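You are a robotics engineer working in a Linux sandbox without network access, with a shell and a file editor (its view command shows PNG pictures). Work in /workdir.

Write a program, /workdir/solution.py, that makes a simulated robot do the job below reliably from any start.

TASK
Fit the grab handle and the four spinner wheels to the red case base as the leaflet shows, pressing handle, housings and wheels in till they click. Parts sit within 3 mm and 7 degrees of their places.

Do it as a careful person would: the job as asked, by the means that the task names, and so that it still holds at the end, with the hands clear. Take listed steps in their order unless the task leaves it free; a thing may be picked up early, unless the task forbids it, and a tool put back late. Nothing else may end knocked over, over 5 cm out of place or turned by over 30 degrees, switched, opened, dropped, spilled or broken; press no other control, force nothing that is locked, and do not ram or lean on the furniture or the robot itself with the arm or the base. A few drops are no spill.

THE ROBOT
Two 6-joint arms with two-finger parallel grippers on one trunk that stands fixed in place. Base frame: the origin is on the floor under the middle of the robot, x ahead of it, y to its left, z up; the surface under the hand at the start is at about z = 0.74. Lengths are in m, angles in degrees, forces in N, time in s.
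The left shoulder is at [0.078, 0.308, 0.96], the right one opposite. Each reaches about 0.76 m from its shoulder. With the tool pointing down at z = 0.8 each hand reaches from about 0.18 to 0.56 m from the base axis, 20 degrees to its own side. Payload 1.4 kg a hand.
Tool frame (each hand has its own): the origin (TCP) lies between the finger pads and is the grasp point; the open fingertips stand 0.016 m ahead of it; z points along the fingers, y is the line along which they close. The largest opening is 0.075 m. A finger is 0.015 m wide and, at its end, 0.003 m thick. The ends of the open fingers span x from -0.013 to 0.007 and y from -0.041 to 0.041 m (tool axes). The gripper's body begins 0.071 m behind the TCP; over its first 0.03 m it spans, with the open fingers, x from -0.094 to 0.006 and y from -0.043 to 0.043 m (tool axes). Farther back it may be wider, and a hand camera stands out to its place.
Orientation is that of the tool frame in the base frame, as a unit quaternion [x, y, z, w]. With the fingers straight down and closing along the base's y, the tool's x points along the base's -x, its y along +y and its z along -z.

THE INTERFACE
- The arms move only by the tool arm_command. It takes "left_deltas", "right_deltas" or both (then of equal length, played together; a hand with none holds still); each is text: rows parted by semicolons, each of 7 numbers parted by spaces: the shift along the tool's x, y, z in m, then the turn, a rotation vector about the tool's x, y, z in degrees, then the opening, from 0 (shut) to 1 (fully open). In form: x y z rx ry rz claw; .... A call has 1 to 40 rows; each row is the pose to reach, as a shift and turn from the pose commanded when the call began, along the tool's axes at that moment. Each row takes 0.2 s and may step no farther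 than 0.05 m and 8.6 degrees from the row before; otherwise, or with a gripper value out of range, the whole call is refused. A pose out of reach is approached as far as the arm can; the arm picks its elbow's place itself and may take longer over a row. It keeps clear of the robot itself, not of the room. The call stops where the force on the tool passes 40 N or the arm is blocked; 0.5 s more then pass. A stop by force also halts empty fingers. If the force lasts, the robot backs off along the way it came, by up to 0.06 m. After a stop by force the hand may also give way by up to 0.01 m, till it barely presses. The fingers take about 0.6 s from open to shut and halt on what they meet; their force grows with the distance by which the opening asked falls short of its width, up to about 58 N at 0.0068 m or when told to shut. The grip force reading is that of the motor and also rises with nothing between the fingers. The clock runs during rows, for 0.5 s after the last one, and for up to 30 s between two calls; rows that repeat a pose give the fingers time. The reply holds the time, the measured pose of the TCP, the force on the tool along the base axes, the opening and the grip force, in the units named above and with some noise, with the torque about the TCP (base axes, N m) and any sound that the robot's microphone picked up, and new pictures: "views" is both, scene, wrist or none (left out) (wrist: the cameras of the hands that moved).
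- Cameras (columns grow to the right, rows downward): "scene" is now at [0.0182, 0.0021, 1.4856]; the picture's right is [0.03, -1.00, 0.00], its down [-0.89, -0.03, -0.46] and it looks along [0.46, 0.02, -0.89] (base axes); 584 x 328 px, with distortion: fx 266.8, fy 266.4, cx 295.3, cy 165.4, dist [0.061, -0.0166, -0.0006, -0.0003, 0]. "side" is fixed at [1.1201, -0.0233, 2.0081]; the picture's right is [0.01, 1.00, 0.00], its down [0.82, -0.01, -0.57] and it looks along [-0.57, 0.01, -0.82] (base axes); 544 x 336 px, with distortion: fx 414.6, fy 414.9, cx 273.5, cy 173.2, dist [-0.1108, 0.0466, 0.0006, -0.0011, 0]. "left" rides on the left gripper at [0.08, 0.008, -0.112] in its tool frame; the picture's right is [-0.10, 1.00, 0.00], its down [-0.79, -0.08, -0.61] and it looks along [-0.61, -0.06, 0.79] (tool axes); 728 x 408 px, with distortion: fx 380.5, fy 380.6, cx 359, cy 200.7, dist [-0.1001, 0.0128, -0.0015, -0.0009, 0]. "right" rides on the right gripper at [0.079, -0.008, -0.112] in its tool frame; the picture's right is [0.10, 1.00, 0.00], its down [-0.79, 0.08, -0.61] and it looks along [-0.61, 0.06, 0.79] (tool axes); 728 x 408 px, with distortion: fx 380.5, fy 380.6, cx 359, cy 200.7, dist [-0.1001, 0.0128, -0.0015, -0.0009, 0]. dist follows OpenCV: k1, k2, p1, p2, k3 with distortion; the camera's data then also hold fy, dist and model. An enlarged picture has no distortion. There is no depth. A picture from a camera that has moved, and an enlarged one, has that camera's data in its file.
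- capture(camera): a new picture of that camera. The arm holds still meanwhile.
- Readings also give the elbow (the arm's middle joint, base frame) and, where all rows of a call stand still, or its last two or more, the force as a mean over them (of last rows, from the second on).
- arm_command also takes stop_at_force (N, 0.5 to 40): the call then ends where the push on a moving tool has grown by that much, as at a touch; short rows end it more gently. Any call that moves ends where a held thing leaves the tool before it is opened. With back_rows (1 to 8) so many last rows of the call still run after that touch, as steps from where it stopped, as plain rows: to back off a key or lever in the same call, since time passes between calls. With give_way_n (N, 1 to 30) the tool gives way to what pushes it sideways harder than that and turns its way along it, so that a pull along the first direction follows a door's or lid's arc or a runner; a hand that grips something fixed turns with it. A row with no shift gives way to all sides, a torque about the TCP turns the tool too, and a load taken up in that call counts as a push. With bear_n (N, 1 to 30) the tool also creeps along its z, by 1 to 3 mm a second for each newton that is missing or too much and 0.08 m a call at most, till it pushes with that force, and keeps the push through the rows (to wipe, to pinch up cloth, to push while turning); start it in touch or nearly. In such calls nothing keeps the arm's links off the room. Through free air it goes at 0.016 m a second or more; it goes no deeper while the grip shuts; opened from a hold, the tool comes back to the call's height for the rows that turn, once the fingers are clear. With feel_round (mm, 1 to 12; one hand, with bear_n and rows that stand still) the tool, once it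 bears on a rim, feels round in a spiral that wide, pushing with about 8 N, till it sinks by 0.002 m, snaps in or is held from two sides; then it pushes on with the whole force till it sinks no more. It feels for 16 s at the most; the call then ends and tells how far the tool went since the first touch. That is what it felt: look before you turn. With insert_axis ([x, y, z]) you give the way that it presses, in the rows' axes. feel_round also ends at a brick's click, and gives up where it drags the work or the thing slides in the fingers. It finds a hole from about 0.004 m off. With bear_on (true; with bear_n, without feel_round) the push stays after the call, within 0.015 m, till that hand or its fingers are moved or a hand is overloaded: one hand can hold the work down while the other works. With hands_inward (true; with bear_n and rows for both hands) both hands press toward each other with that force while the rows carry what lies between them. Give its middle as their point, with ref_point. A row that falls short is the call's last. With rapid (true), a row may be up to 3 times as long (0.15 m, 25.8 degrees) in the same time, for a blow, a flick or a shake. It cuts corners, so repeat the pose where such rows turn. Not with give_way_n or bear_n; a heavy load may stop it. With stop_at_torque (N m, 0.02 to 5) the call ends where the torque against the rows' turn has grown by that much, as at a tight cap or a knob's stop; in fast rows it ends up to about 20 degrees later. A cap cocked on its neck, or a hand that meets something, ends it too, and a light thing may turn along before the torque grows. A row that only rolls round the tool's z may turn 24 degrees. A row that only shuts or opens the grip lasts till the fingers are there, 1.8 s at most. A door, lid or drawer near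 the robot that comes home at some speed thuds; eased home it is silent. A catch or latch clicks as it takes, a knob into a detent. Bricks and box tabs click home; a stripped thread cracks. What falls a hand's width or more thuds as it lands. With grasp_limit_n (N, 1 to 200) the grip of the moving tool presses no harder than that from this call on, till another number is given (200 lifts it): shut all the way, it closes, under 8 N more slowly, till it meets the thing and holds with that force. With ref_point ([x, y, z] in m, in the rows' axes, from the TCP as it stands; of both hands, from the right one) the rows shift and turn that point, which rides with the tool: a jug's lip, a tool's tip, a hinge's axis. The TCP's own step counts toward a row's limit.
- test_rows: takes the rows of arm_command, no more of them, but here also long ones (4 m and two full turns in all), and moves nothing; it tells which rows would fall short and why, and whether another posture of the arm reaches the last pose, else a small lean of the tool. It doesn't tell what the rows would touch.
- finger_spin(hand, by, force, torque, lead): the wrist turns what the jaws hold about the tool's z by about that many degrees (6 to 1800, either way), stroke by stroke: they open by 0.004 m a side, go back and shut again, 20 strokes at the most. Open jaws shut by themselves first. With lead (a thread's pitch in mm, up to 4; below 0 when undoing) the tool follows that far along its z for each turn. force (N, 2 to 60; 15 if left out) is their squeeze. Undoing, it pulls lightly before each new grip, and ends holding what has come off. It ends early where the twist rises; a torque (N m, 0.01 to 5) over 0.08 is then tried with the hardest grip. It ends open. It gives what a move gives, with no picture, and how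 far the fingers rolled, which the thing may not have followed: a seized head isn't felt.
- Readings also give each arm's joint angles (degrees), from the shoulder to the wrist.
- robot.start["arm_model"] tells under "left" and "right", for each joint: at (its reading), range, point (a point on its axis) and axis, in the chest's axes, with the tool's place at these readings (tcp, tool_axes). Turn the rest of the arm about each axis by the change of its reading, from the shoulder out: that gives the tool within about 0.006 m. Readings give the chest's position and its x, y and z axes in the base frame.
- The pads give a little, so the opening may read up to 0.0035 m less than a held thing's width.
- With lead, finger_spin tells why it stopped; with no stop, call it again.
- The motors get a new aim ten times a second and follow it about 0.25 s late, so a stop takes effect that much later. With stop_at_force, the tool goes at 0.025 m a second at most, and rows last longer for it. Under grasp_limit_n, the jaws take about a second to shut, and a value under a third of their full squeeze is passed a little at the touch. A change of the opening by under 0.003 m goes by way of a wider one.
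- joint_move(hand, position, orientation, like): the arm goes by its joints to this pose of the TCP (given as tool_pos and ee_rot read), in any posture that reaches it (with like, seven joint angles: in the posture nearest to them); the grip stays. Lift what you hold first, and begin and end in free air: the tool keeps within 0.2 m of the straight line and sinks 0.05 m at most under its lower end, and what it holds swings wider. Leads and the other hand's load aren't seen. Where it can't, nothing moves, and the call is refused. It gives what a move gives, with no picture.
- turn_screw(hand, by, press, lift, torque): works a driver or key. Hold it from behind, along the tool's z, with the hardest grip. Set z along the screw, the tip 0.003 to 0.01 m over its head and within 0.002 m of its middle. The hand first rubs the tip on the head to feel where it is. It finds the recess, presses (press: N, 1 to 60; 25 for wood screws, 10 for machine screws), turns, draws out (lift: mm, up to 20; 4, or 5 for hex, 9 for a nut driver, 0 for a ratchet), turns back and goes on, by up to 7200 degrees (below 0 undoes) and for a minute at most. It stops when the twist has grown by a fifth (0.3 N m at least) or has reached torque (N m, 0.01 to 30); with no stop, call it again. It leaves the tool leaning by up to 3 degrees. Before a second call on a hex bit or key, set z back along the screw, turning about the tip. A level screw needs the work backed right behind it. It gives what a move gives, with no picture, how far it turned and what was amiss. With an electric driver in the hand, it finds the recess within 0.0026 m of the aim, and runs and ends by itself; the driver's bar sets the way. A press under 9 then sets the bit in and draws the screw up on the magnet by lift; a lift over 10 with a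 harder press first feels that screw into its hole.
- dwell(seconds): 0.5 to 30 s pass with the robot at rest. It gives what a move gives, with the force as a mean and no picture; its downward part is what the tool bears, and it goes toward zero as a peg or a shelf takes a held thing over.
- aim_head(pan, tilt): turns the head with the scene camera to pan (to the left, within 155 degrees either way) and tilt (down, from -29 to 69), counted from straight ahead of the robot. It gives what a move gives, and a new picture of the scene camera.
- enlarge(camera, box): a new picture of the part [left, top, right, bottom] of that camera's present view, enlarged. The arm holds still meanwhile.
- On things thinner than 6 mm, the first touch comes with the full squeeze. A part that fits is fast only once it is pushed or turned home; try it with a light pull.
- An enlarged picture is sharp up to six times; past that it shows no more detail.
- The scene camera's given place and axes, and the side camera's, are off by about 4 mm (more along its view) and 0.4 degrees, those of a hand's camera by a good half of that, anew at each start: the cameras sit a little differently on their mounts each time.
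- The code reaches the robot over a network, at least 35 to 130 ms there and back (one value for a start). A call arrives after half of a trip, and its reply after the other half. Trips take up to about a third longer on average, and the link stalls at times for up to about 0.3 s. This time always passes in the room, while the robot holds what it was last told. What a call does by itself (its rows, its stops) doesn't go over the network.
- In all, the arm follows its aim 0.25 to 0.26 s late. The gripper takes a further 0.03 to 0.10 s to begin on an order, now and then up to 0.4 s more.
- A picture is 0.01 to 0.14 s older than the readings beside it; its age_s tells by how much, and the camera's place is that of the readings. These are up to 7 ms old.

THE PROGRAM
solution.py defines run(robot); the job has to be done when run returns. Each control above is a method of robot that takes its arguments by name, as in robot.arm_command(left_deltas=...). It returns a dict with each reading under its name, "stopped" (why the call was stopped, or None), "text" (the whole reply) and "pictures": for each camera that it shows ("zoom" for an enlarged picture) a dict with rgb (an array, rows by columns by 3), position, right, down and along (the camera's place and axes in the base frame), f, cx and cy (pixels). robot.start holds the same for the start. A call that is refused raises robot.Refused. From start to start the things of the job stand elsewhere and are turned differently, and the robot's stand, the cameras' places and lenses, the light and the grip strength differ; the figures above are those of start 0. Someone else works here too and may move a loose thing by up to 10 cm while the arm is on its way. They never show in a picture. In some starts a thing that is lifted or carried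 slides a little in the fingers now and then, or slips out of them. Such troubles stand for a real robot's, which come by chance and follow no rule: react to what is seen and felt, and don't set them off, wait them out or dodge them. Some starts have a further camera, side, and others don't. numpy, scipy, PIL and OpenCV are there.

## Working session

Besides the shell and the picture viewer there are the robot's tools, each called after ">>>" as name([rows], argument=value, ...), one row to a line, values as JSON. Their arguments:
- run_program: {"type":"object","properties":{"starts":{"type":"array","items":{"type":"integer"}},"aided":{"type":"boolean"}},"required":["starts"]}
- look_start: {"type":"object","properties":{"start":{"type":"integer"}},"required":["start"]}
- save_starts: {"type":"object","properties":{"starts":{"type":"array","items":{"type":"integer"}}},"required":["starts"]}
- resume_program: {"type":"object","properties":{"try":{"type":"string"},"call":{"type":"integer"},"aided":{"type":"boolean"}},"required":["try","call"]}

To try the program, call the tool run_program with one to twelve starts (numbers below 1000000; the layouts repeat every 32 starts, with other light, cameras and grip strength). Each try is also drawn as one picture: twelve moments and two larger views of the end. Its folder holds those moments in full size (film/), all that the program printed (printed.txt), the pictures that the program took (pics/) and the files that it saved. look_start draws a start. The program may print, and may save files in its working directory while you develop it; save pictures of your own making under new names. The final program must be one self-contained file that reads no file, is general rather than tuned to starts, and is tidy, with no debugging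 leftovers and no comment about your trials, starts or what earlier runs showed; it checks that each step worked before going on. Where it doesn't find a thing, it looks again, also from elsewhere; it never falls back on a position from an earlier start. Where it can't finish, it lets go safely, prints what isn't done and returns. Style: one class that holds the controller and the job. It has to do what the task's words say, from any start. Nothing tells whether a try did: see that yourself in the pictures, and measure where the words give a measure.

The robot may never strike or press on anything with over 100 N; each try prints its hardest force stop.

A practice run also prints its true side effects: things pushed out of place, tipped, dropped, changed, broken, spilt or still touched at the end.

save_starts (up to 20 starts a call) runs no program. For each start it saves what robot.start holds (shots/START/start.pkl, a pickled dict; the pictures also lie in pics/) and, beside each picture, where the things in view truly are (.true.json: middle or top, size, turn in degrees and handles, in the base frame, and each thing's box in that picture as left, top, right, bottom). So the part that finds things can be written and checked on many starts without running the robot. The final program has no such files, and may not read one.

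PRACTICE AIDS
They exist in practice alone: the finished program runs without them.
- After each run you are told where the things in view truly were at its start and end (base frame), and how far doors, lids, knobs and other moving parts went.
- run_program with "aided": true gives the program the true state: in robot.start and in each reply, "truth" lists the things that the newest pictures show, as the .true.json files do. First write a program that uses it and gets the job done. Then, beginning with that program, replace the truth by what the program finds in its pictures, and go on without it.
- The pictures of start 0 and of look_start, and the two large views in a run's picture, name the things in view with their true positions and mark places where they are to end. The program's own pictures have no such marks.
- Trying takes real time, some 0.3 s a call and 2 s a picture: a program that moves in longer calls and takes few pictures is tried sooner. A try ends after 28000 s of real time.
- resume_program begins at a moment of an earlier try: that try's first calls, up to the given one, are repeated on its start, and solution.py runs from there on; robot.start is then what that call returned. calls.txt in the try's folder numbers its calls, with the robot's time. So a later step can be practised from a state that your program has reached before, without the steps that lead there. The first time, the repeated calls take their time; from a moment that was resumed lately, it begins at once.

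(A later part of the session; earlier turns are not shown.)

```bash
cd /workdir; ls; wc -l src/*.py; cat src/g_control.py
```

```text
dev
pics
runs
shots
solution.py
src
start0
   178 src/a_geometry.py
   133 src/b_shapes.py
   120 src/c_things.py
   135 src/d_edges.py
   251 src/e_finding.py
   272 src/f_planning.py
   979 src/g_control.py
  2068 total
# ---------------------------------------------------------------- the controller and the job

HEAD_FIELD = np.array([-1, -0.31, 0.9, 0.45])
WRIST_BOX = [100, 0, 620, 292]
WRIST_CAMERA = {hand: pose(rz((90 + 5.62 * side) * DEG) @ rx(-37.74 * DEG), (0.08, 0.008 * side, -0.112))
                for hand, side in SIDE.items()}
STIFFNESS = np.array([80, 80, 80, 10, 10, 10.0])
FRICTION_LAG = np.radians([0.3, 0.7, 0.45, 0.45, 0.45, 0.45])
STICK_SLIP = np.radians([0.15, 0.2, 0.25, 0.13, 0.12, 0.1])

# The filter's state has rows of six: the base's twist, then for each arm its joints' offsets, gains and play,
# the twists of its root and its camera, and a drift of the tool that fades as the arm moves on.
ARM_ROWS = {'left': slice(1, 7), 'right': slice(7, 13)}
ARM_SCATTER = np.array([[2 * DEG] * 6, [0.012] * 6, np.radians([0.2, 0.03, 0.03, 0.03, 0.1, 0.1]),
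                        [7 * MM] * 3 + [0.6 * DEG] * 3, [2 * MM, 2 * MM, 3.5 * MM] + [0.25 * DEG] * 3,
                        [0.8 * MM] * 3 + [0.2 * DEG] * 3])
MID_JOINTS = np.radians([0, 25, 90, 55, 0, 0])
MID_TABLE = pose(p=(0.4, 0, 0.8))

BASE_OUTLOOKS = ((-40, 0, 0.36), (0, 20, 0.3), (-75, 10, 0.3), (-20, 5, 0.3), (-55, 20, 0.33), (10, 0, 0.33))
SWINGS = np.radians(np.arange(-105, 106, 15))
MOST_MOVES, MOST_SETBACKS_IN_A_ROW = 110, 14


def require(condition, trouble):
    """Breaks off the present move; the job goes on from a new survey."""
    if not condition:
        raise RuntimeError(trouble)


def looking_at(hand, target, yaw, tilt, distance):
    """The tool pose that has a target in the middle of the wrist view; yaw counts toward the hand's own side."""
    R, mount = rz(yaw * SIDE[hand] * DEG) @ ry(np.pi - tilt * DEG), WRIST_CAMERA[hand]
    return pose(R, target - R @ apply(mount, distance * rx(14 * DEG)[:, 2]))


class Assembler:
    def __init__(self, robot):
        self.robot = robot
        self.troubles = (RuntimeError, ValueError, robot.Refused)
        self.reading = robot.start
        self.aim = {hand: self.joints(hand) for hand in SIDE}
        self.opening = {hand: FULL_OPENING for hand in SIDE}
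        self.lag = {hand: np.array([-FRICTION_LAG, FRICTION_LAG]) for hand in SIDE}
        self.state = np.zeros((13, 6))
        self.cover = np.diag(np.vstack([np.zeros(6), ARM_SCATTER, ARM_SCATTER]).ravel() ** 2)
        self.last_look = dict(self.aim)
        self.tiles = []
        self.base_origin = None
        self.label = 0.0
        self.things = []
        self.clicks = np.zeros(len(STACK_PLACES), int)
        self.swivels = np.zeros(len(STACK_PLACES))
        self.held = None
        self.stance = None
        self.rescues = 8
        self.maps = {}
        self.room = Record(field=None, roots=None, offsets=None, table=None, clutter=None, mishaps=[])

    # ------------------------------------------------------------ readings and the arms' true places

    def call(self, control, **arguments):
        reply = getattr(self.robot, control)(**arguments)
        if 'left_tool_pos' in reply:
            self.reading = reply
        self.count_clicks(str(reply.get('heard')))
        return reply

    def count_clicks(self, heard):
        """Books catches that snap in or pop out to the stack that a hand is nearest to."""
        change = heard.count('snap') - heard.count('pop')
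        if change and self.base_origin is not None:
            tool = min((inv(self.base()) @ self.tool(hand) for hand in SIDE), key=lambda T: norm(T[:3, 3]))
            self.clicks[stack_of(tool)] = max(self.clicks[stack_of(tool)] + change, 0)

    def joints(self, hand):
        """The joint readings, sharpened by the finer reading of the tool's place."""
        a, side = self.reading[hand + '_joint angles'], SIDE[hand]
        q = np.radians([-side * a[0], a[1], a[3], a[4], side * (a[5] - 90), -side * a[6]])
        J, miss = jacobian(hand, q, np.zeros(3))[:3], self.reading[hand + '_tool_pos'] - tool_pose(hand, q)[:3, 3]
        return q + J.T @ np.linalg.solve(J @ J.T + 0.002 * np.eye(3), miss)

    def links(self, hand, state=None):
        """The joint readings, less the play that each joint has taken up on its last way."""
        q, play = self.joints(hand), (self.state if state is None else state)[ARM_ROWS[hand]][2]
        return q - play * np.tanh((self.aim[hand] - q) / (0.15 * DEG))

    def tool(self, hand, state=None):
        offset, gain, *_, drift = (self.state if state is None else state)[ARM_ROWS[hand]]
        q = self.links(hand, state)
        return nudge(self.root(hand, state) @ tool_pose(hand, q + offset + gain * (q - MID_JOINTS)), drift)

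    def root(self, hand, state=None):
        return nudge(MID_TABLE, (self.state if state is None else state)[ARM_ROWS[hand]][3]) @ inv(MID_TABLE)

    def mount(self, hand, state=None):
        return nudge(WRIST_CAMERA[hand], (self.state if state is None else state)[ARM_ROWS[hand]][4])

    def camera(self, hand, state=None):
        return self.tool(hand, state) @ self.mount(hand, state)

    def base(self, state=None):
        return nudge(self.base_origin, (self.state if state is None else state)[0])

    def readings_at(self, hand, q):
        """What the joints read, play aside, when they truly stand at some angles."""
        offset, gain = self.state[ARM_ROWS[hand]][:2]
        return (q - offset + gain * MID_JOINTS) / (1 + gain)

    def solve(self, hand, T):
        """The joint readings at which the tool truly stands at T."""
        drift = nudge(np.eye(4), self.state[ARM_ROWS[hand]][5])
        return self.readings_at(hand, joints_for(hand, inv(self.root(hand)) @ T @ inv(drift)))

    # ------------------------------------------------------------ moving

    def send(self, hand, aims):
        """Commands a row of joint aims."""
        while len(aims):
            twists = twist_to(tool_pose(hand, self.aim[hand]), tool_pose(hand, aims[:40]))
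            twists = twists[np.maximum.accumulate(norm(twists[:, 3:], axis=1)) < 150 * DEG]
            rows = np.c_[twists[:, :3], twists[:, 3:] / DEG, np.full(len(twists), self.opening[hand] / FULL_OPENING)]
            text = ';'.join(' '.join(f'{value:.6f}' for value in row) for row in rows)
            stop = self.call('arm_command', views='none', **{hand + '_deltas': text})['stopped']
            self.aim[hand], aims = self.joints(hand) if stop else aims[len(rows) - 1], aims[len(rows):]
            require(not stop, f'the {hand} arm stopped: {stop}')

    def fix_aim(self, hand):
        """Makes the commanded pose known again, by commanding the present one. Only in free air."""
        T = tool_pose(hand, self.joints(hand))
        with suppress(self.robot.Refused):
            q = self.joints(hand)
            self.call('joint_move', hand=hand, position=T[:3, 3].tolist(), like=self.reading[hand + '_joint angles'],
                      orientation=Rotation.from_matrix(T[:3, :3]).as_quat().tolist())
            self.aim[hand] = q

    def follow(self, hand, goals):
        """Leads the joints through goals, making up for their friction and play; a joint with no way to go rests."""
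        leads = self.lag[hand] + np.outer((-1, 1), self.state[ARM_ROWS[hand]][2])
        first = at = self.links(hand)
        aim, aims, way = self.aim[hand], [], np.zeros(6)
        for goal in np.clip(goals, *JOINT_RANGE.T):
            goes = np.abs(goal - at) > 0.04 * DEG
            way = np.where(goes, np.sign(goal - at), way)
            aim, at = np.where(goes, goal + np.where(way > 0, leads[1], leads[0]), aim), np.where(goes, goal, at)
            aims.append(aim)
        self.send(hand, paced(hand, self.aim[hand], aims))
        lag = self.aim[hand] - self.joints(hand)
        learnt = ((at - first) * way > 1.5 * DEG) & (np.abs(lag) < 3 * FRICTION_LAG)
        self.lag[hand] += 0.25 * (learnt & (way == [[-1], [1]])) * (lag - self.lag[hand])

    def glide(self, hand, *poses, pace=0.015):
        """Moves the tool in straight lines through some poses."""
        steps = [straight_line(A, B, pace) for A, B in zip([self.tool(hand), *poses], poses)]
        self.follow(hand, self.solve(hand, np.vstack(steps)))

    def travel(self, hand, goal):
        """Moves the tool to a pose by the joints, over whatever is in the way."""
        load = apply(self.held.grip, self.held.item.kind.points[::60]) if self.holds(hand) else np.zeros((1, 3))
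        way = route(self.map_room(), hand, self.tool(hand), goal, self.reading[hand + '_width'], load)
        require(way is not None, f'no free way for the {hand} arm')
        self.follow(hand, self.readings_at(hand, way))

    def set_opening(self, hand, opening):
        self.opening[hand] = min(opening, FULL_OPENING)
        self.send(hand, self.aim[hand][None])

    def trim(self, hand, T, point, slack, tries=4):
        """Small steps of as few joints as will do, till a point of the tool is as near its goal as slack allows.

        slack is the covariance of the errors that may stay, in the robot's axes. Gives the error in those terms.
        """
        weight, last = np.linalg.cholesky(inv(slack)).T, np.inf
        for attempt in range(tries + 1):
            now = self.tool(hand)
            error = weight @ np.r_[apply(T, point) - apply(now, point), rotvec(T[:3, :3] @ now[:3, :3].T)]
            J = weight @ jacobian(hand, self.joints(hand), point)
            steps = [use * (np.linalg.pinv(J * use) @ error) for use in product((0, 1), repeat=6)]
            step = min(steps, key=lambda s: np.sum((error - J @ s) ** 2) + np.sum((J * STICK_SLIP * (s != 0)) ** 2))
            blocked = norm(error) > max(3, 0.75 * last) and last > 3
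            if norm(error) < 1 or attempt == tries or blocked or not step.any():
                return norm(error)
            last = norm(error)
            self.follow(hand, (self.links(hand) + step)[None])

    def press(self, hand, point, force):
        """Aims the soft joints so that a point of the tool bears down with a force."""
        q = self.joints(hand)
        bend = -force * jacobian(hand, q, point)[2] / STIFFNESS
        aim = q + bend + np.tanh(bend / FRICTION_LAG) * FRICTION_LAG
        self.send(hand, np.vstack([joint_line(hand, self.aim[hand], aim, 0.01), aim]))

    def ease(self, hand):
        """Takes the strain off the joints."""
        self.send(hand, joint_line(hand, self.aim[hand], self.joints(hand), 0.015))

    # ------------------------------------------------------------ seeing with a hand's camera

    def wrist_view(self, hand):
        view = make_view(self.call('enlarge', camera=hand, box=WRIST_BOX)['pictures']['zoom'])
        q = self.joints(hand)
        kept = 0.97 * np.exp(-norm(q - self.last_look[hand]) / (25 * DEG))
        self.last_look[hand] = q
        drift = np.arange(6) + 6 * (ARM_ROWS[hand].stop - 1)
        self.state.ravel()[drift] *= kept
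        self.cover[drift] *= kept
        self.cover[:, drift] *= kept
        self.cover[drift, drift] += (1 - kept ** 2) * ARM_SCATTER[5] ** 2
        view.hand, view.pose = hand, self.camera(hand)
        view.fingers = finger_shape(self.reading[hand + '_width'], pad=1.0)
        view.screens = [apply(inv(self.mount(hand)), view.fingers.faces)]
        return view

    def forecast(self, predict):
        """A pose that depends on the filter's state, its derivative and its covariance."""
        T = predict(self.state)
        steps = 1e-5 * np.eye(self.state.size).reshape(-1, *self.state.shape)
        J = 1e5 * twist_to(T, np.array([predict(self.state + step) for step in steps])).T
        return T, J, J @ self.cover @ J.T + spread(0.1 * MM, 0.03 * DEG)

    def learn(self, view, shape, predict, least, guesses=1):
        """Fits a shape about where the filter expects it in a view; updates the filter if the fit has that support."""
        before = self.state
        T, J, cover = self.forecast(predict)
        for twist in [np.zeros(6), *np.random.default_rng(0).multivariate_normal(np.zeros(6), 2 * cover, guesses - 1)]:
            found = fit_shape(view, shape, nudge(T, twist), cover, view.screens, passes=4)
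            if found.support >= least:
                break
        else:
            return False
        for _ in range(2):
            gain = self.cover @ J.T @ inv(cover)
            self.state = before + (gain @ (twist_to(T, found.pose) + J @ (self.state - before).ravel())).reshape(-1, 6)
            T, J, cover = self.forecast(predict)
        gain = self.cover @ J.T @ inv(cover)
        self.cover = self.cover - gain @ (cover - inv(inv(cover) + found.information)) @ gain.T
        view.pose = self.camera(view.hand)
        return True

    def see_fingers(self, view):
        bare = Record(**{**vars(view), 'screens': []})
        return self.learn(bare, finger_shape(self.reading[view.hand + '_width']),
                          lambda state: inv(self.mount(view.hand, state)), 0.5)

    def loosen_base(self, shift):
        self.cover[:6, :6] += np.diag([shift, shift, 0, 0, 0, shift / 0.2]) ** 2

    def work(self, leaving=None):
        """The shape of the base with the parts on it, or with all but one."""
        parts = [moved(item.kind.shape, self.seat_of(item)) for item in self.seated() if item is not leaving]
        return solid(BASE.shape, *parts)

    def see_base(self, view, guesses=1):
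        return self.learn(view, self.work(), lambda state: inv(self.camera(view.hand, state)) @ self.base(state),
                          0.38, guesses)

    def see_held(self, view):
        """Measures how the held part sits in the fingers, between which it may have slid or swung."""
        shape, mount = self.held.item.kind.shape, self.mount(view.hand)
        screens = [*view.screens, apply(inv(view.pose) @ self.base(), self.work().faces)]

        def fit(grip, shift, swing, passes):
            cover = spread((shift, 0.6 * shift, shift), (1.5 * DEG, swing, 1.5 * DEG), inv(grip) @ PADS)
            return fit_shape(view, shape, inv(mount) @ grip, cover, screens, passes)
        found = fit(self.held.grip, 1.2 * MM, 2 * DEG, 4)
        swung, twisted = (PADS @ pose(turns) @ inv(PADS) @ self.held.grip for turns in (ry(SWINGS), rz(SWINGS / 2)))
        rolled = (swung[2:-2, None] @ pose(rz(AROUND[::2]))).reshape(-1, 4, 4)
        for grips in (swung, twisted, rolled)[:2 + (self.held.item.kind is FORK)]:
            if found.support < 0.85 * max(self.held.support, 0.45):
                best = max((fit(grip, 4 * MM, 8 * DEG, 3) for grip in grips), key=lambda other: other.support)
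                best = fit(mount @ best.pose, 1.2 * MM, 2 * DEG, 4)
                found = best if best.support > 1.12 * found.support else found
        self.held.support = found.support * (found.support > 0.33)
        if self.held.support:
            self.held.grip = mount @ found.pose
< truncated lines 293-698 >
...em.kind, self.held.hand
        poses = kind.symmetries @ inv(self.held.grip)
        grips = Record(poses=poses, widths=np.full(len(poses), self.held.width))
        risks = weigh(self.room, [hand], np.array([station.pose for station in stations]), grips)[:, 0]
        risks += np.array([[station.onward] for station in stations])
        station, symmetry = np.unravel_index(risks.argmin(), risks.shape)
        return (stations[station], kind.symmetries[symmetry]) if np.isfinite(risks.min()) else None

    # ------------------------------------------------------------ taking a part up

    def inspect(self, hand, item):
        """Looks at a part from above, and gives its pose. It must lie much as it was thought to."""
        view, T = self.wrist_view(hand), self.place(item)
        if item.seat is not None:
            self.find_base(view)
            T = self.place(item)
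        for shift in (5 * MM, 12 * MM):
            found = self.see_part(view, item, T, level_spread(T, shift, 4 * MM, 5 * DEG, 6 * DEG))
            if found.support > 0.42:
                break
        if found.support < 0.35 and item.seat is None and not self.search_in(view, T[:2, 3], item.kind):
            self.search_at(hand, T[:2, 3], item.kind)
        require(found.support >= 0.35, f'the {item.kind.name} isn\'t where it was')
        return found.pose

    def choose_grip(self, plan, T):
        """The best grip close to the planned one, now that the part has been seen from near, and the opening for it."""
        item, grips = plan.item, plan.item.kind.grips
        turned = norm(twist_to(self.place(item) @ plan.grip, T @ grips.poses)[:, 3:], axis=1)
        was, now = apply(item.pose, item.kind.points), apply(T, item.kind.points)
        item.pose = shifted(T, (*(was - now).mean(axis=0)[:2], was[:, 2].min() - now[:, 2].min()))
        risks = self.ways_in(item, [plan.hand], plan.skew)[0] + plan.ahead + (turned / (20 * DEG)) ** 2
        risks[turned > 50 * DEG] = np.inf
        best = risks.argmin()
        require(np.isfinite(risks[best]), f'no room to grip the {item.kind.name}')
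        stance, width = askew(self.place(item) @ grips.poses[best], grips.widths[best], plan.skew)
        widths = np.minimum(width + np.array([8, 4, 0]) * MM, WIDEST_GRIP)
        tight = stance_risks(self.room, plan.hand, np.tile(stance, (3, 1, 1)), widths)
        height = hand_room(self.room, plan.hand, posture(self.room, plan.hand, stance[None]), widths[:1])[1][0]
        grip = inv(T) @ raised(T @ grips.poses[best], max(1 * MM - height, 0))
        return grip, grips.widths[best], widths[np.argmin(tight + (0, 0.7, 2))] + 2 * LEAST_PLAY

    def grasp(self, plan):
        hand, item = plan.hand, plan.item
        self.stance = askew(self.place(item) @ plan.grip, 0, plan.skew)[0]
        self.opening[hand] = FULL_OPENING
        self.travel(hand, hovering(self.stance))
        T = self.inspect(hand, item)
        grip, width, self.opening[hand] = self.choose_grip(plan, T)
        back = backed(askew(T @ grip, 0, plan.skew)[0], BACK_OFF)
        self.glide(hand, raised(back, 0.02), back)
        found = self.see_part(self.wrist_view(hand), item, T, spread(2 * MM, 2 * DEG))
        require(found.support > 0.3, f'the {item.kind.name} isn\'t where it was')
        goal = askew(found.pose @ grip, 0, plan.skew)[0]
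        self.glide(hand, backed(goal, 0.018), goal, pace=0.007)
        arrived = all(self.trim(hand, goal, np.zeros(3), spread(1.5 * MM, 2 * DEG), tries) < most
                      for tries, most in ((0, 5), (2, 3.5)))
        self.room.mishaps += [self.stance] * (not arrived)
        require(arrived, f'can\'t get at the {item.kind.name}')
        tool = self.tool(hand)
        self.set_opening(hand, 0)
        reading = self.reading[hand + '_width']
        require(reading > 4 * MM if plan.skew else -6 * MM < reading - width < 2.5 * MM, f'missed the {item.kind.name}')
        self.forget(item)
        self.held = Record(item=item, hand=hand, grip=inv(grip) if plan.skew else inv(tool) @ found.pose,
                           width=max(width, reading), support=0.55, origin=tool)

    def carry(self, plan):
        self.grasp(plan)
        hand, tool = plan.hand, self.tool(plan.hand)
        self.glide(hand, raised(tool, 0.025), pace=0.008)
        self.glide(hand, raised(tool, HOVER))
        self.see_held(self.wrist_view(hand))
        self.deliver(plan.stations)

    def reseat(self, plan):
        self.grasp(plan)
        self.see_work(plan.hand)
        self.settle(plan.item.seat, plan.swivel)

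    def push(self, plan):
        """Sets the fingertips down behind a part and pushes it over the table."""
        hand, item, way, self.stance = plan.hand, plan.item, unit(plan.shift), plan.stance
        self.opening[hand] = 0.05
        self.travel(hand, hovering(shifted(plan.stance, 0.025 * way)))
        stance = shifted(plan.stance, centre_of(item.kind, self.inspect(hand, item)) - centre_of(item.kind, item.pose))
        self.set_opening(hand, PUSH_OPENING)
        self.glide(hand, raised(backed(stance, BACK_OFF), 0.02), backed(stance, BACK_OFF), stance, pace=0.008)
        miss = self.trim(hand, stance, FINGERTIPS, spread(2 * MM, 4 * DEG), 2)
        require(miss < 3.5, f'can\'t get behind the {item.kind.name}')
        end = shifted(stance, plan.shift + 10 * MM * way)
        self.glide(hand, end, pace=0.006)
        self.glide(hand, shifted(end, -8 * MM * way))
        self.withdraw(hand)
        item.pose, item.quality = shifted(item.pose, plan.shift), 0.0
        self.room.mishaps.append(plan.stance)

    # ------------------------------------------------------------ setting it down and fitting it

    def let_go(self, seat):
        hand, item = self.held.hand, self.held.item
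        self.ease(hand)
        item.pose, item.quality, item.seat = self.tool(hand) @ self.held.grip, 0.0, seat
        self.things.append(item)
        width, self.held = self.held.width, None
        self.set_opening(hand, width + 2 * LEAST_PLAY + 1 * MM)
        self.withdraw(hand)

    def withdraw(self, hand):
        back = backed(self.tool(hand), BACK_OFF)
        self.glide(hand, back, raised(back, HOVER / 2), pace=0.01)

    def put_down(self, T):
        """Sets the held part on the table, or lets it go just above where the fingers would touch first."""
        hand = self.held.hand
        self.travel(hand, raised(T, 0.04) @ inv(self.held.grip))
        if self.held.support:
            self.see_steady(hand)
        goal = T @ inv(self.held.grip)
        height = hand_room(self.room, hand, posture(self.room, hand, goal[None]), np.array([self.held.width]))[1][0]
        self.glide(hand, raised(goal, 0.01), pace=0.01)
        miss = self.trim(hand, raised(goal, 0.01), np.zeros(3), spread(3 * MM, 3 * DEG), 1)
        require(miss < (3 if self.held.support else 7), 'can\'t get down to the table')
        if miss < 3:
            self.glide(hand, raised(goal, -min(height + 1.5 * MM, 3 * MM)), pace=0.003)
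        self.let_go(None)

    def off_seat(self, seat):
        """The held part's twist from a seat, in the base's axes."""
        T = inv(self.base()) @ self.tool(self.held.hand) @ self.held.grip
        return np.r_[T[:3, 3] - seat[:3, 3], rotvec(T[:3, :3] @ seat[:3, :3].T)]

    def enter(self, seat, mouth):
        """Lines the held part up over a mouth and dips it in by the shoulder alone, so that no other joint slips."""
        hand, kind = self.held.hand, self.held.item.kind
        for attempt in range(4):
            point, goal = apply(self.held.grip, kind.tip), self.base() @ raised(seat, mouth) @ inv(self.held.grip)
            arc = jacobian(hand, self.joints(hand), point)[:, 1]
            dip = np.eye(6)[1] / -arc[2]
            start = self.root(hand) @ tool_pose(hand, joints_for(hand, inv(self.root(hand)) @ goal) - 4 * MM * dip)
            slack = spread(0.35 * kind.catch, 1.2 * DEG) + np.outer(arc, arc) * (2 * MM / arc[2]) ** 2
            if attempt == 0:
                self.glide(hand, start, pace=0.008)
                require(self.off_seat(seat)[2] < mouth + 12 * MM, f'the {kind.name} is held up on its way in')
            elif self.trim(hand, start, point, slack, 0) < 1.7:
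                break
            self.trim(hand, start, point, slack, 3)
            self.see_work(hand)
        for _ in range(2):
            over = self.off_seat(seat)[2] - mouth
            if over > -2 * MM:
                self.follow(hand, (self.links(hand) + (over + 3.5 * MM) * dip)[None])

    def push_home(self, seat):
        """Presses the held part down till it, and whatever has come loose under it, has clicked."""
        hand, kind = self.held.hand, self.held.item.kind

        def owed():
            return self.clicks_owed(stack_of(seat)) + kind.clicks > 0
        self.glide(hand, self.base() @ raised(seat, -1 * MM) @ inv(self.held.grip), pace=0.003)
        for force in (5, 10, 16, 23) if owed() else (3, 6, 10):
            height = self.off_seat(seat)[2]
            if height < -4.5 * MM or not owed() and (kind.clicks or height < 0.7 * MM):
                break
            self.press(hand, apply(self.held.grip, kind.tip), force)
        require(not (kind.clicks and owed()), f'the {kind.name} didn\'t click')
        if not kind.clicks:
            self.see_work(hand)
        require(self.off_seat(seat)[2] < 5 * MM, f'the {kind.name} didn\'t go in')

    def settle(self, seat, swivel):
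        """Pushes the held part home, lets it go and measures how it sits."""
        hand, item = self.held.hand, self.held.item
        self.push_home(swivelled(seat, swivel))
        self.let_go(seat)
        self.note_swivel(item, swivel)
        view = self.wrist_view(hand)
        self.loosen_base(1 * MM)
        self.find_base(view)
        T = self.place(item)
        found = self.see_part(view, item, T, level_spread(T, 1 * MM, 2 * MM, 1.5 * DEG, 5 * DEG))
        require(found.support > 0.3, f'can\'t see the {item.kind.name} in its place')
        self.note_swivel(item, swivel + yaw_between(T, found.pose))

    def insert(self, seat, swivel):
        hand, kind, goal = self.held.hand, self.held.item.kind, swivelled(seat, swivel)
        self.travel(hand, self.base() @ raised(goal, kind.mouths[0] + 0.045) @ inv(self.held.grip))
        self.see_work(hand)
        self.glide(hand, self.base() @ raised(goal, kind.mouths[0] + 0.015) @ inv(self.held.grip), pace=0.01)
        self.see_work(hand)
        for mouth in kind.mouths:
            self.enter(goal, mouth)
        self.settle(seat, swivel)

    def resting_places(self):
        """Stations on the table for the held part, lying as it did when it was taken up."""
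        kind, T = self.held.item.kind, self.held.origin @ self.held.grip
        rest = pose(T[:3, :3], (*-(T[:3, :3] @ kind.middle)[:2], -(kind.points @ T[2, :3]).min()))
        return [Record(pose=pose(rz(yaw), spot) @ rest, seat=None, final=False, onward=50)
                for yaw in AROUND for spot in free_spots(self.room)]

    def deliver(self, stations):
        """Takes the held part to the best station; to the table if it can't be made out in the hand."""
        self.map_room()
        choice = self.held.support and self.choose_station(stations) or self.choose_station(self.resting_places())
        require(choice, f'no place to put the {self.held.item.kind.name}')
        station, symmetry = choice
        self.stance = station.pose @ symmetry @ inv(self.held.grip)
        if station.seat is None:
            self.put_down(station.pose @ symmetry)
        else:
            self.insert(station.seat @ symmetry, station.swivel)

    # ------------------------------------------------------------ the job

    def recover(self):
        """Gets the hands clear after a setback."""
        if self.held and self.reading[self.held.hand + '_width'] < self.held.width / 2:
            self.held = None
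        for hand in SIDE:
            if norm(self.joints(hand) - PARKED[hand]) > 12 * DEG:
                self.ease(hand)
                if self.holds(hand):
                    self.glide(hand, raised(self.tool(hand), 0.04), pace=0.008)
                else:
                    self.set_opening(hand, max(self.opening[hand], self.reading[hand + '_width'] + 8 * MM))
                    self.withdraw(hand)
                self.fix_aim(hand)

    def move_one(self, kind):
        """Takes one part a step nearer to its seat."""
        if self.held:
            item = self.held.item
            self.see_held(self.wrist_view(self.held.hand))
            stations = self.stations(item, True)
            plan_ahead(self.room, item.kind.grips, stations)
            return self.deliver([station for station in stations if station.seat is None or item.kind is kind])
        plan = self.rescues and self.plan_rescue()
        self.rescues = self.rescues - 1 if plan else 0
        plan = plan or self.plan(kind)
        if plan is None:
            self.look_around(kind)
            self.survey()
            plan = self.plan(kind)
        require(plan, f'no {kind.name} is in sight and within reach')
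        plan.action(plan)

    def prepare(self):
        for hand in SIDE:
            self.fix_aim(hand)
        self.label = label_vote(self.survey(), self.base_origin)
        for hand in SIDE:
            self.calibrate(hand)
        self.face_label()

    def due(self):
        """The kind of part that is to be fitted next, or None."""
        return next((kind for kind in PARTS if self.left_to_fit(kind)), None)

    def run(self):
        setbacks, ready = 0, False
        for _ in range(MOST_MOVES):
            try:
                self.stance = None
                if not ready:
                    self.prepare()
                    ready = True
                self.survey()
                if self.due() is None:
                    break
                self.move_one(self.due())
                setbacks = 0
            except self.troubles as trouble:
                print('Setback:', trouble)
                setbacks += 1
                if self.stance is not None:
                    self.room.mishaps.append(self.stance)
                with suppress(*self.troubles):
                    self.recover()
                if setbacks == MOST_SETBACKS_IN_A_ROW:
                    break
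        self.finish()

    def finish(self):
        for _ in range(3):
            with suppress(*self.troubles):
                if self.held:
                    self.held.support = 0
                    self.room.mishaps += [self.stance] * (self.stance is not None)
                    self.deliver([])
        for hand in SIDE:
            with suppress(*self.troubles):
                self.park(hand)
        undone = [f'{self.left_to_fit(kind)} x {kind.name}' for kind in PARTS if self.left_to_fit(kind)]
        print('Not fitted: ' + ', '.join(undone) if undone else 'All parts are fitted.')


def run(robot):
    Assembler(robot).run()
```

```bash
cd /workdir; sed -n 290,700p src/g_control.py
```

```text
        self.loosen_base(0.2 * MM)
        if len(edge_samples(view, self.work(), inv(view.pose) @ self.base(), view.screens).edge) > 90:
            self.find_base(view)

    def find_base(self, view):
        """Fits the base; if need be, with more doubt about the arm's joints and the base's place."""
        offsets = np.arange(6) + 6 * ARM_ROWS[view.hand].start
        for doubt in (1, 2):
            if self.see_base(view):
                return
            self.cover[offsets, offsets] += (0.4 * doubt * DEG) ** 2
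            self.loosen_base(3 * doubt * MM)
        require(self.see_base(view, 8), 'the base isn\'t where it was')

    def see_part(self, view, item, T, cover):
        """The pose of a part that should be near T, and the support for it."""
        others = [apply(inv(view.pose) @ self.place(other), other.kind.shape.faces) for other in self.things
                  if other is not item and other.kind is not LEAFLET]
        found = fit_shape(view, item.kind.shape, inv(view.pose) @ T, cover, [*view.screens, *others], passes=4)
        return Record(pose=view.pose @ found.pose, support=found.support)

    # ------------------------------------------------------------ what is where

    def seated(self, stack=None):
        """The parts on the base, or on one of its stacks, from the bottom up."""
        parts = [item for item in self.things if item.seat is not None and stack in (None, stack_of(item.seat))]
        return sorted(parts, key=lambda item: item.seat[2, 3])

    def loose(self):
        return [item for item in self.things if item.kind in PARTS and item.seat is None]

    def swivel_of(self, item):
        return self.swivels[stack_of(item.seat)] * (item.kind in SWIVELLING)

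    def seat_of(self, item):
        return swivelled(item.seat, self.swivel_of(item))

    def note_swivel(self, item, yaw):
        if item.kind in SWIVELLING:
            self.swivels[stack_of(item.seat)] = (yaw + np.pi) % (2 * np.pi) - np.pi

    def place(self, item):
        return item.pose if item.seat is None else self.base() @ self.seat_of(item)

    def placed(self, wanted=lambda item: True):
        """The kinds and poses of all things, or of some."""
        return [(item.kind, self.place(item)) for item in self.things if wanted(item)]

    def clicks_owed(self, stack):
        return sum(item.kind.clicks for item in self.seated(stack)) - self.clicks[stack]

    def fitted(self, item):
        """Whether a part needs no more work. The top part of a stack answers for those under it."""
        if item.seat is None:
            return False
        stack = stack_of(item.seat)
        home = self.clicks_owed(stack) <= 0 and abs(self.swivel_of(item)) < 4 * DEG
        return home or item is not self.seated(stack)[-1]

    def left_to_fit(self, kind):
        return kind.count - sum(item.kind is kind and self.fitted(item) for item in self.things)

    def missing(self, kind):
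        items = self.things + ([self.held.item] if self.held else [])
        return kind.count - sum(item.kind is kind for item in items)

    def forget(self, item):
        self.things = [other for other in self.things if other is not item]

    def holds(self, hand):
        return self.held is not None and self.held.hand == hand

    # ------------------------------------------------------------ surveying the table

    def park(self, hand):
        if self.room.field is None:
            self.follow(hand, joint_line(hand, self.joints(hand), PARKED[hand], 0.04))
        elif self.holds(hand):
            self.travel(hand, pose(ry(np.pi), (0.34, 0.36 * SIDE[hand], 0.89)))
        elif norm(self.joints(hand) - PARKED[hand]) > 12 * DEG:
            self.travel(hand, tool_pose(hand, PARKED[hand]))
            self.fix_aim(hand)

    def head_view(self):
        if not self.tiles:
            self.tiles = tiles_of(self.call('aim_head', pan=0, tilt=56)['pictures']['scene'], HEAD_FIELD)
        pictures = [self.call('enlarge', camera='scene', box=box)['pictures']['zoom'] for box in self.tiles]
        view = make_view(joined(pictures, HEAD_FIELD))
        prepare_search(view, np.any([arm_mask(view, hand, self.joints(hand)) for hand in SIDE], axis=0))
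        return view

    def level_under(self, point):
        """The height of what a part at a point rests on."""
        return TABLE_Z + max((item.kind.top for item in self.things if covers(item, point)), default=0)

    def level_at(self, view, pixel):
        """The height of what a part that shows at a pixel rests on: the table, if it can be there."""
        level = self.level_under(ground(view, pixel, TABLE_Z + 17 * MM))
        return self.level_under(ground(view, pixel, level + 12 * MM))

    def track(self, view, kinds):
        """Checks that the loose things of some kinds are still in their places, and looks for those that aren't."""
        for item in [item for item in self.things if item.kind in kinds and item.seat is None]:
            fit = examine(view, item.kind, item.pose)
            if fit.quality > max(0.2, 0.7 * item.quality) and fit.in_sight > 0.5:
                level = self.level_under(apply(item.pose, item.kind.middle)) if item.kind in PARTS else TABLE_Z
                item.pose, item.quality = set_down(view, item.kind, fit.pose, level), fit.quality
            elif fit.in_sight > 0.5:
                self.forget(item)
                continue
            account_for(view, item.kind, item.pose)
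        self.find(view, kinds)

    def find(self, view, kinds):
        wanted = [kind for kind in kinds for _ in range(self.missing(kind))]
        for fit in search(view, wanted, self.level_at if kinds[0] in PARTS else lambda *_: TABLE_Z):
            self.things.append(Record(kind=fit.kind, pose=fit.pose, quality=fit.quality, seat=None))

    def shows_seated(self, view, base, item, swivels):
        """Whether the head's view shows a part on its seat at one of some swivels; the base's pose is the view's."""
        screens, fits = [apply(base, self.work(leaving=item).faces)], []
        for swivel in swivels if item.kind in SWIVELLING else [0]:
            T = swivelled(item.seat, swivel)
            cover = level_spread(T, 0.7 * MM, 1.5 * MM, 1 * DEG, 4 * DEG)
            found = fit_shape(view, item.kind.shape, base @ T, cover, screens)
            fits.append((found.support, swivel + yaw_between(T, inv(base) @ found.pose)))
        support, swivel = max(fits)
        if support > 0.28 and abs(swivel - self.swivel_of(item)) > (4.5 if item.kind is WHEEL else 9) * DEG:
            self.note_swivel(item, swivel)
        return support > 0.28

    def audit(self, view):
        """Checks that the top part of each stack is still there, and whether a missing part sits on it."""
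        cover = resting_spread(BASE, self.base_origin)
        base = fit_shape(view, self.work(), inv(view.pose) @ self.base_origin, cover, view.screens)
        for stack, kinds in enumerate(STACK_KINDS):
            column = pixels_of(view, apply(self.base_origin, STACK_PLACES[stack] + np.outer((0, 0.07), Z_AXIS)))
            if base.support < 0.28 or view.veiled[widened(filled([column], view.size), 41)].any():
                continue
            parts, shows = self.seated(stack), partial(self.shows_seated, view, base.pose)
            if parts and not (shows(parts[-1], [self.swivel_of(parts[-1])]) or shows(parts[-1], AROUND)):
                self.forget(parts[-1])
            elif len(parts) < len(kinds) and self.missing(kinds[len(parts)]):
                seat = kinds[len(parts)].seats[stack % 4]
                item = Record(kind=kinds[len(parts)], pose=self.base() @ seat, quality=0.0, seat=seat)
                if shows(item, AROUND):
                    self.things.append(item)

    def note_base(self):
        """Takes the base's place from the survey, keeping its front and what the filter has learnt."""
        require(not self.missing(BASE), 'can\'t find the base')
        T = next(item.pose for item in self.things if item.kind is BASE)
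        T = pose(rz(np.arctan2(T[1, 0], T[0, 0])), (*T[:2, 3], TABLE_Z))
        if self.base_origin is None:
            self.base_origin = T
        T = T @ pose(rz(np.pi * (T[:3, 0] @ self.base_origin[:3, 0] < 0)))
        moved_by = norm(twist_to(self.base_origin, T) * (1, 1, 1, 0.2, 0.2, 0.2))
        if moved_by > 2 * MM:
            self.base_origin = T
            self.loosen_base(min(moved_by, 3 * MM))

    def survey(self):
        for hand in SIDE:
            self.park(hand)
        view = self.head_view()
        if self.seated():
            self.audit(view)
        bare = view.screens
        for item in self.seated():
            T = self.base_origin @ self.seat_of(item)
            account_for(view, item.kind, T)
            view.screens = [*view.screens, apply(inv(view.pose) @ T, item.kind.shape.faces)]
        self.track(view, [BASE])
        self.note_base()
        view.screens = [*bare, view.screens[-1]]
        for kinds in ([LEAFLET], STANDS, [HANDLE, HOUSING, WHEEL], [FORK]):
            self.track(view, kinds)
        self.room.table, self.room.clutter = table_map(view)
        self.maps = {}
        self.map_room()
        return view

    def room_with(self, things):
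        return Record(**{**vars(self.room), 'field': distance_field(relief(self.room.clutter, things))})

    def map_room(self, leaving=None):
        """Works out the clearances for the things as they stand, or as if one of them weren't there."""
        things = self.placed(lambda item: item is not leaving)
        key = b''.join(T.tobytes() for _, T in things)
        if key not in self.maps:
            self.maps = dict([*self.maps.items()][-1:]) | {key: self.room_with(things).field}
        self.room.field, self.room.roots = self.maps[key], {hand: self.root(hand) for hand in SIDE}
        self.room.offsets = {hand: self.state[ARM_ROWS[hand]][0] for hand in SIDE}
        return self.room

    def look_from(self, hand, target, outlooks):
        """Takes a wrist view of a target from the first outlook (yaw, tilt, distance) with room and a clear sight."""
        poses = np.array([looking_at(hand, target, *outlook) for outlook in outlooks])
        free = stance_risks(self.room, hand, poses, np.full(len(poses), WIDEST_GRIP)) < 3
        sights = np.linspace(target, (poses @ WRIST_CAMERA[hand])[:, :3, 3], 40)[6:]
        if free.any():
            clear = clearance(self.room.field, sights).min(axis=0) > 8 * MM
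            self.travel(hand, poses[np.argmax(free * (1 + clear))])
            return self.wrist_view(hand)

    def calibrate(self, hand):
        """Looks at the base from several sides, to learn the arm's errors and which side the label is on."""
        seen = 0
        for yaw, tilt, distance in BASE_OUTLOOKS:
            outlooks = [(yaw, tilt + more, distance * share) for more in (0, 10, 20) for share in (1, 0.9)]
            view = self.look_from(hand, self.base()[:3, 3] + (0, 0.05 * SIDE[hand], 0.05), outlooks)
            if view and not seen:
                self.see_fingers(view)
            if view and self.see_base(view, 20):
                self.label += label_vote(view, self.base())
                seen += 1
            if seen == 3:
                return self.park(hand)
        require(seen > 1, f'the {hand} hand\'s camera can\'t make out the base')

    def face_label(self):
        """Turns the base's axes so that its label faces -y."""
        require(abs(self.label) > 0.1, 'can\'t tell which side of the base has the label')
        if self.label < 0:
            signs = np.r_[-1, -1, 1, -1, -1, 1, np.ones(self.state.size - 6)]
            self.base_origin = self.base_origin @ pose(rz(np.pi))
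            self.state, self.cover = self.state * signs.reshape(-1, 6), self.cover * np.outer(signs, signs)
            self.label = -self.label

    def search_in(self, view, spot, kind):
        """Looks afresh for the loose parts of a kind about a spot on the table; tells whether it found any."""
        prepare_search(view, silhouette(view, view.fingers, self.tool(view.hand)))
        for item in self.things:
            if item.kind is kind and item.seat is None and norm(item.pose[:2, 3] - spot) < 0.03:
                self.forget(item)
            else:
                account_for(view, item.kind, self.place(item))
        count = len(self.things)
        self.find(view, [kind])
        for item in self.things[count:]:
            item.quality = 0.0
        return len(self.things) > count

    def search_at(self, hand, spot, kind):
        outlooks = product((0, -40, 40, -80, 80), (0, -15, 15, 30), (0.3, 0.36))
        view = self.look_from(hand, np.r_[spot, TABLE_Z], outlooks)
        if view:
            self.search_in(view, spot, kind)

    def look_around(self, kind):
        """Takes a close look at the loose parts of a kind, and seeks missing ones where the head's camera can't see."""
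        places = [item.pose[:2, 3] for item in self.things if item.kind is kind and item.seat is None]
        blind = [(x, y * side) for side, x, y in product((1, -1), (0.22, 0.45, 0.68), (0.05, 0.28, 0.5))]
        for k, spot in enumerate(places + blind):
            hand, other = sorted(SIDE, key=lambda hand: -spot[1] * SIDE[hand])
            if k < len(places) or self.missing(kind):
                self.park(other)
                self.search_at(hand, spot, kind)

    # ------------------------------------------------------------ planning a move

    def stations(self, item, relay):
        """Where a part can go: free seats, the far ones first; if need be, places to take a new grip at."""
        kind, base = item.kind, self.base()
        taken = [stack_of(other.seat) for other in self.seated() if other.kind is kind and other is not item]
        seats = [seat for seat in kind.seats if stack_of(seat) not in taken]
        far = max((base @ seat)[0, 3] for seat in seats)
        stations = [Record(pose=base @ swivelled(seat, swivel), seat=seat, swivel=swivel, final=swivel == 0,
                           toll=20 * (far - (base @ seat)[0, 3]) + RELAY_RISK * (swivel != 0))
                    for seat in seats for swivel in (AROUND if kind is FORK else [0])]
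        return stations + (table_stations(kind, free_spots(self.room)) if relay else [])

    def ways_in(self, item, hands, skew):
        """The risk of taking up a part, for each hand and grip."""
        grips, T = item.kind.grips, self.place(item)
        poses, widths = askew(T @ grips.poses, grips.widths, skew)
        risks = np.array([stance_risks(self.map_room(leaving=item), hand, poses, grips.widths) for hand in hands])
        if skew and np.isfinite(risks).any():
            risks = np.maximum(risks, [stance_risks(self.map_room(), hand, poses, widths) for hand in hands])
            risks += 3 + abs(skew) / (12 * DEG) + 2 * grips.risks
        return risks

    def plan_for(self, item, stations, ahead):
        """The best way to take up a part, given the risk to come for each hand and grip."""
        best = NO_PLAN
        for skew in [0, *SKEWS * (item.seat is None)]:
            way_in = self.ways_in(item, SIDE, skew)
            hand, grip = np.unravel_index(np.argmin(way_in + ahead), ahead.shape)
            if way_in[hand, grip] + ahead[hand, grip] < best.risk:
                best = Record(action=self.carry, item=item, hand=list(SIDE)[hand], grip=item.kind.grips.poses[grip],
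                              skew=skew, stations=stations, ahead=ahead[hand], way_in=way_in[hand, grip],
                              risk=way_in[hand, grip] + ahead[hand, grip])
            if item.seat is not None or np.isfinite(best.risk) and best.way_in < FAIR_RISK:
                break
        return best

    def plan_in_place(self, item):
        """The best way to grip a seated part so as to press it home, and to swivel it toward where it should point."""
        swivel = self.swivel_of(item) - np.clip(self.swivel_of(item), -MOST_SWIVEL, MOST_SWIVEL)
        goal, grips = self.base() @ swivelled(item.seat, swivel), item.kind.grips
        plan = self.plan_for(item, [], grips.risks + weigh(self.map_room(leaving=item), SIDE, goal[None], grips)[0])
        return Record(**{**vars(plan), 'action': self.reseat, 'swivel': swivel})

    def plan_move(self, item, relay):
        if item.seat is not None and (item.kind.clicks or abs(self.swivel_of(item)) < MOST_SWIVEL):
            return self.plan_in_place(item)
        room, grips = self.map_room(leaving=item), item.kind.grips
        stations = self.stations(item, relay)
        return self.plan_for(item, stations, grips.risks + plan_ahead(room, grips, stations))

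    def plan_push(self, item, later):
        """The best way to push a part to where it is easier to grip; later is the room as it will be by then."""
        kind, best, widths = item.kind, NO_PLAN, np.full(len(LEANS), PUSH_OPENING)
        present, room = self.room_with(self.placed()), self.map_room(leaving=item)
        shifts = free_shifts(room, kind, item.pose)
        if not len(shifts):
            return best
        onward = least_risks(later, kind, shifted(item.pose, shifts)) + 10 * norm(shifts, axis=1)
        onward += PUSH_RISK * (3 if kind is HANDLE or kind is WHEEL else 1)
        for k, hand in product(np.argsort(onward), SIDE):
            if onward[k] < best.risk:
                stances = pushing_stances(kind, item.pose, unit(shifts[k]))
                risks = stance_risks(present, hand, stances, widths)
                for share in np.linspace(0.25, 1, 4):
                    use = risks + onward[k] < best.risk
                    under_way = shifted(stances[use], share * shifts[k])
                    risks[use] = np.maximum(risks[use], stance_risks(room, hand, under_way, widths[use]))
                risks += onward[k] + 3 * np.abs(stances[:, :3, 1] @ unit(shifts[k]))
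                if risks.min() < best.risk:
                    best = Record(action=self.push, item=item, hand=hand, stance=stances[risks.argmin()],
                                  shift=shifts[k], risk=risks.min())
        return best

    def plan_fetch(self, item, later, crowded):
        """The best way to set a part down clear of all else (crowded), where it will be easy to grip later."""
        grips, stations = item.kind.grips, table_stations(item.kind, free_spots(crowded))
        if not stations:
            return NO_PLAN
        poses = np.array([station.pose for station in stations])
        for station, risk in zip(stations, least_risks(later, item.kind, poses)):
            station.onward = station.toll - RELAY_RISK + risk
        onward = np.array([station.onward for station in stations])[:, None, None]
        plan = self.plan_for(item, stations, grips.risks + np.min(weigh(crowded, SIDE, poses, grips) + onward, axis=0))
        return Record(**{**vars(plan), 'risk': plan.way_in + RELAY_RISK})

    def plan_freeing(self, item, fitted, neighbours=2):
        """The best step toward an easy grip on a loose part once some kinds are fitted.

        That may be to leave it (no action), to carry or push it away, or first to carry away one of its neighbours.
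        """
        seats = [(kind, self.base() @ seat) for kind in fitted for seat in kind.seats]
        later = self.room_with(seats + self.placed(lambda other: other.kind not in fitted and other is not item))
        best = Record(action=None, risk=least_risks(later, item.kind, item.pose[None])[0])
        if best.risk < FAIR_RISK:
            return best
        crowded = self.room_with(seats + self.placed())
        best = min(best, self.plan_fetch(item, later, crowded), key=risk_of)
        if best.risk > HIGH_RISK:
            best = min(best, self.plan_push(item, later), key=risk_of)
        others = [other for other in self.loose() if other is not item]
        for other in sorted(others, key=lambda other: norm(other.pose[:2, 3] - item.pose[:2, 3]))[:neighbours]:
            fetch = self.plan_fetch(other, later, crowded) if best.risk > HIGH_RISK else NO_PLAN
            if fetch.risk < best.risk:
                self.forget(other)
                fetch.risk += self.plan_freeing(item, fitted, 0).risk
                self.things.append(other)
                best = min(best, fetch, key=risk_of)
        return best

    def plan_rescue(self):
        """The easiest way to move out one of the parts that the fitted parts would later hem in, or None."""
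        plans = [self.plan_freeing(item, PARTS[:PARTS.index(item.kind) + 1]) for item in self.loose()
                 if near(self.base(), BASE, item.pose)]
        return min((plan for plan in plans if plan.action), key=risk_of, default=None)

    def plan(self, kind):
        """The least risky next move for a part of a kind that isn't fitted yet, or None."""
        items = [item for item in self.things if item.kind is kind and not self.fitted(item)]
        best = NO_PLAN
        for relay, item in product((False, True), sorted(items, key=lambda item: item.seat is None)):
            if best.risk > FAIR_RISK * (1 + relay):
                best = min(best, self.plan_move(item, relay), key=risk_of)
        for item in [best.item] if np.isfinite(best.risk) else items:
            if item.seat is None and best.way_in > HIGH_RISK:
                step = self.plan_freeing(item, [])
                if step.action and step.risk < best.way_in:
                    return step
        return best if np.isfinite(best.risk) else None

    def choose_station(self, stations):
        """The best station for the part as it sits in the hand, with the symmetry that it goes there in."""
        kind, hand = self.held.item.kind, self.held.hand
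        poses = kind.symmetries @ inv(self.held.grip)
        grips = Record(poses=poses, widths=np.full(len(poses), self.held.width))
        risks = weigh(self.room, [hand], np.array([station.pose for station in stations]), grips)[:, 0]
        risks += np.array([[station.onward] for station in stations])
        station, symmetry = np.unravel_index(risks.argmin(), risks.shape)
        return (stations[station], kind.symmetries[symmetry]) if np.isfinite(risks.min()) else None

    # ------------------------------------------------------------ taking a part up

    def inspect(self, hand, item):
        """Looks at a part from above, and gives its pose. It must lie much as it was thought to."""
        view, T = self.wrist_view(hand), self.place(item)
        if item.seat is not None:
            self.find_base(view)
            T = self.place(item)
        for shift in (5 * MM, 12 * MM):
            found = self.see_part(view, item, T, level_spread(T, shift, 4 * MM, 5 * DEG, 6 * DEG))
            if found.support > 0.42:
                break
```

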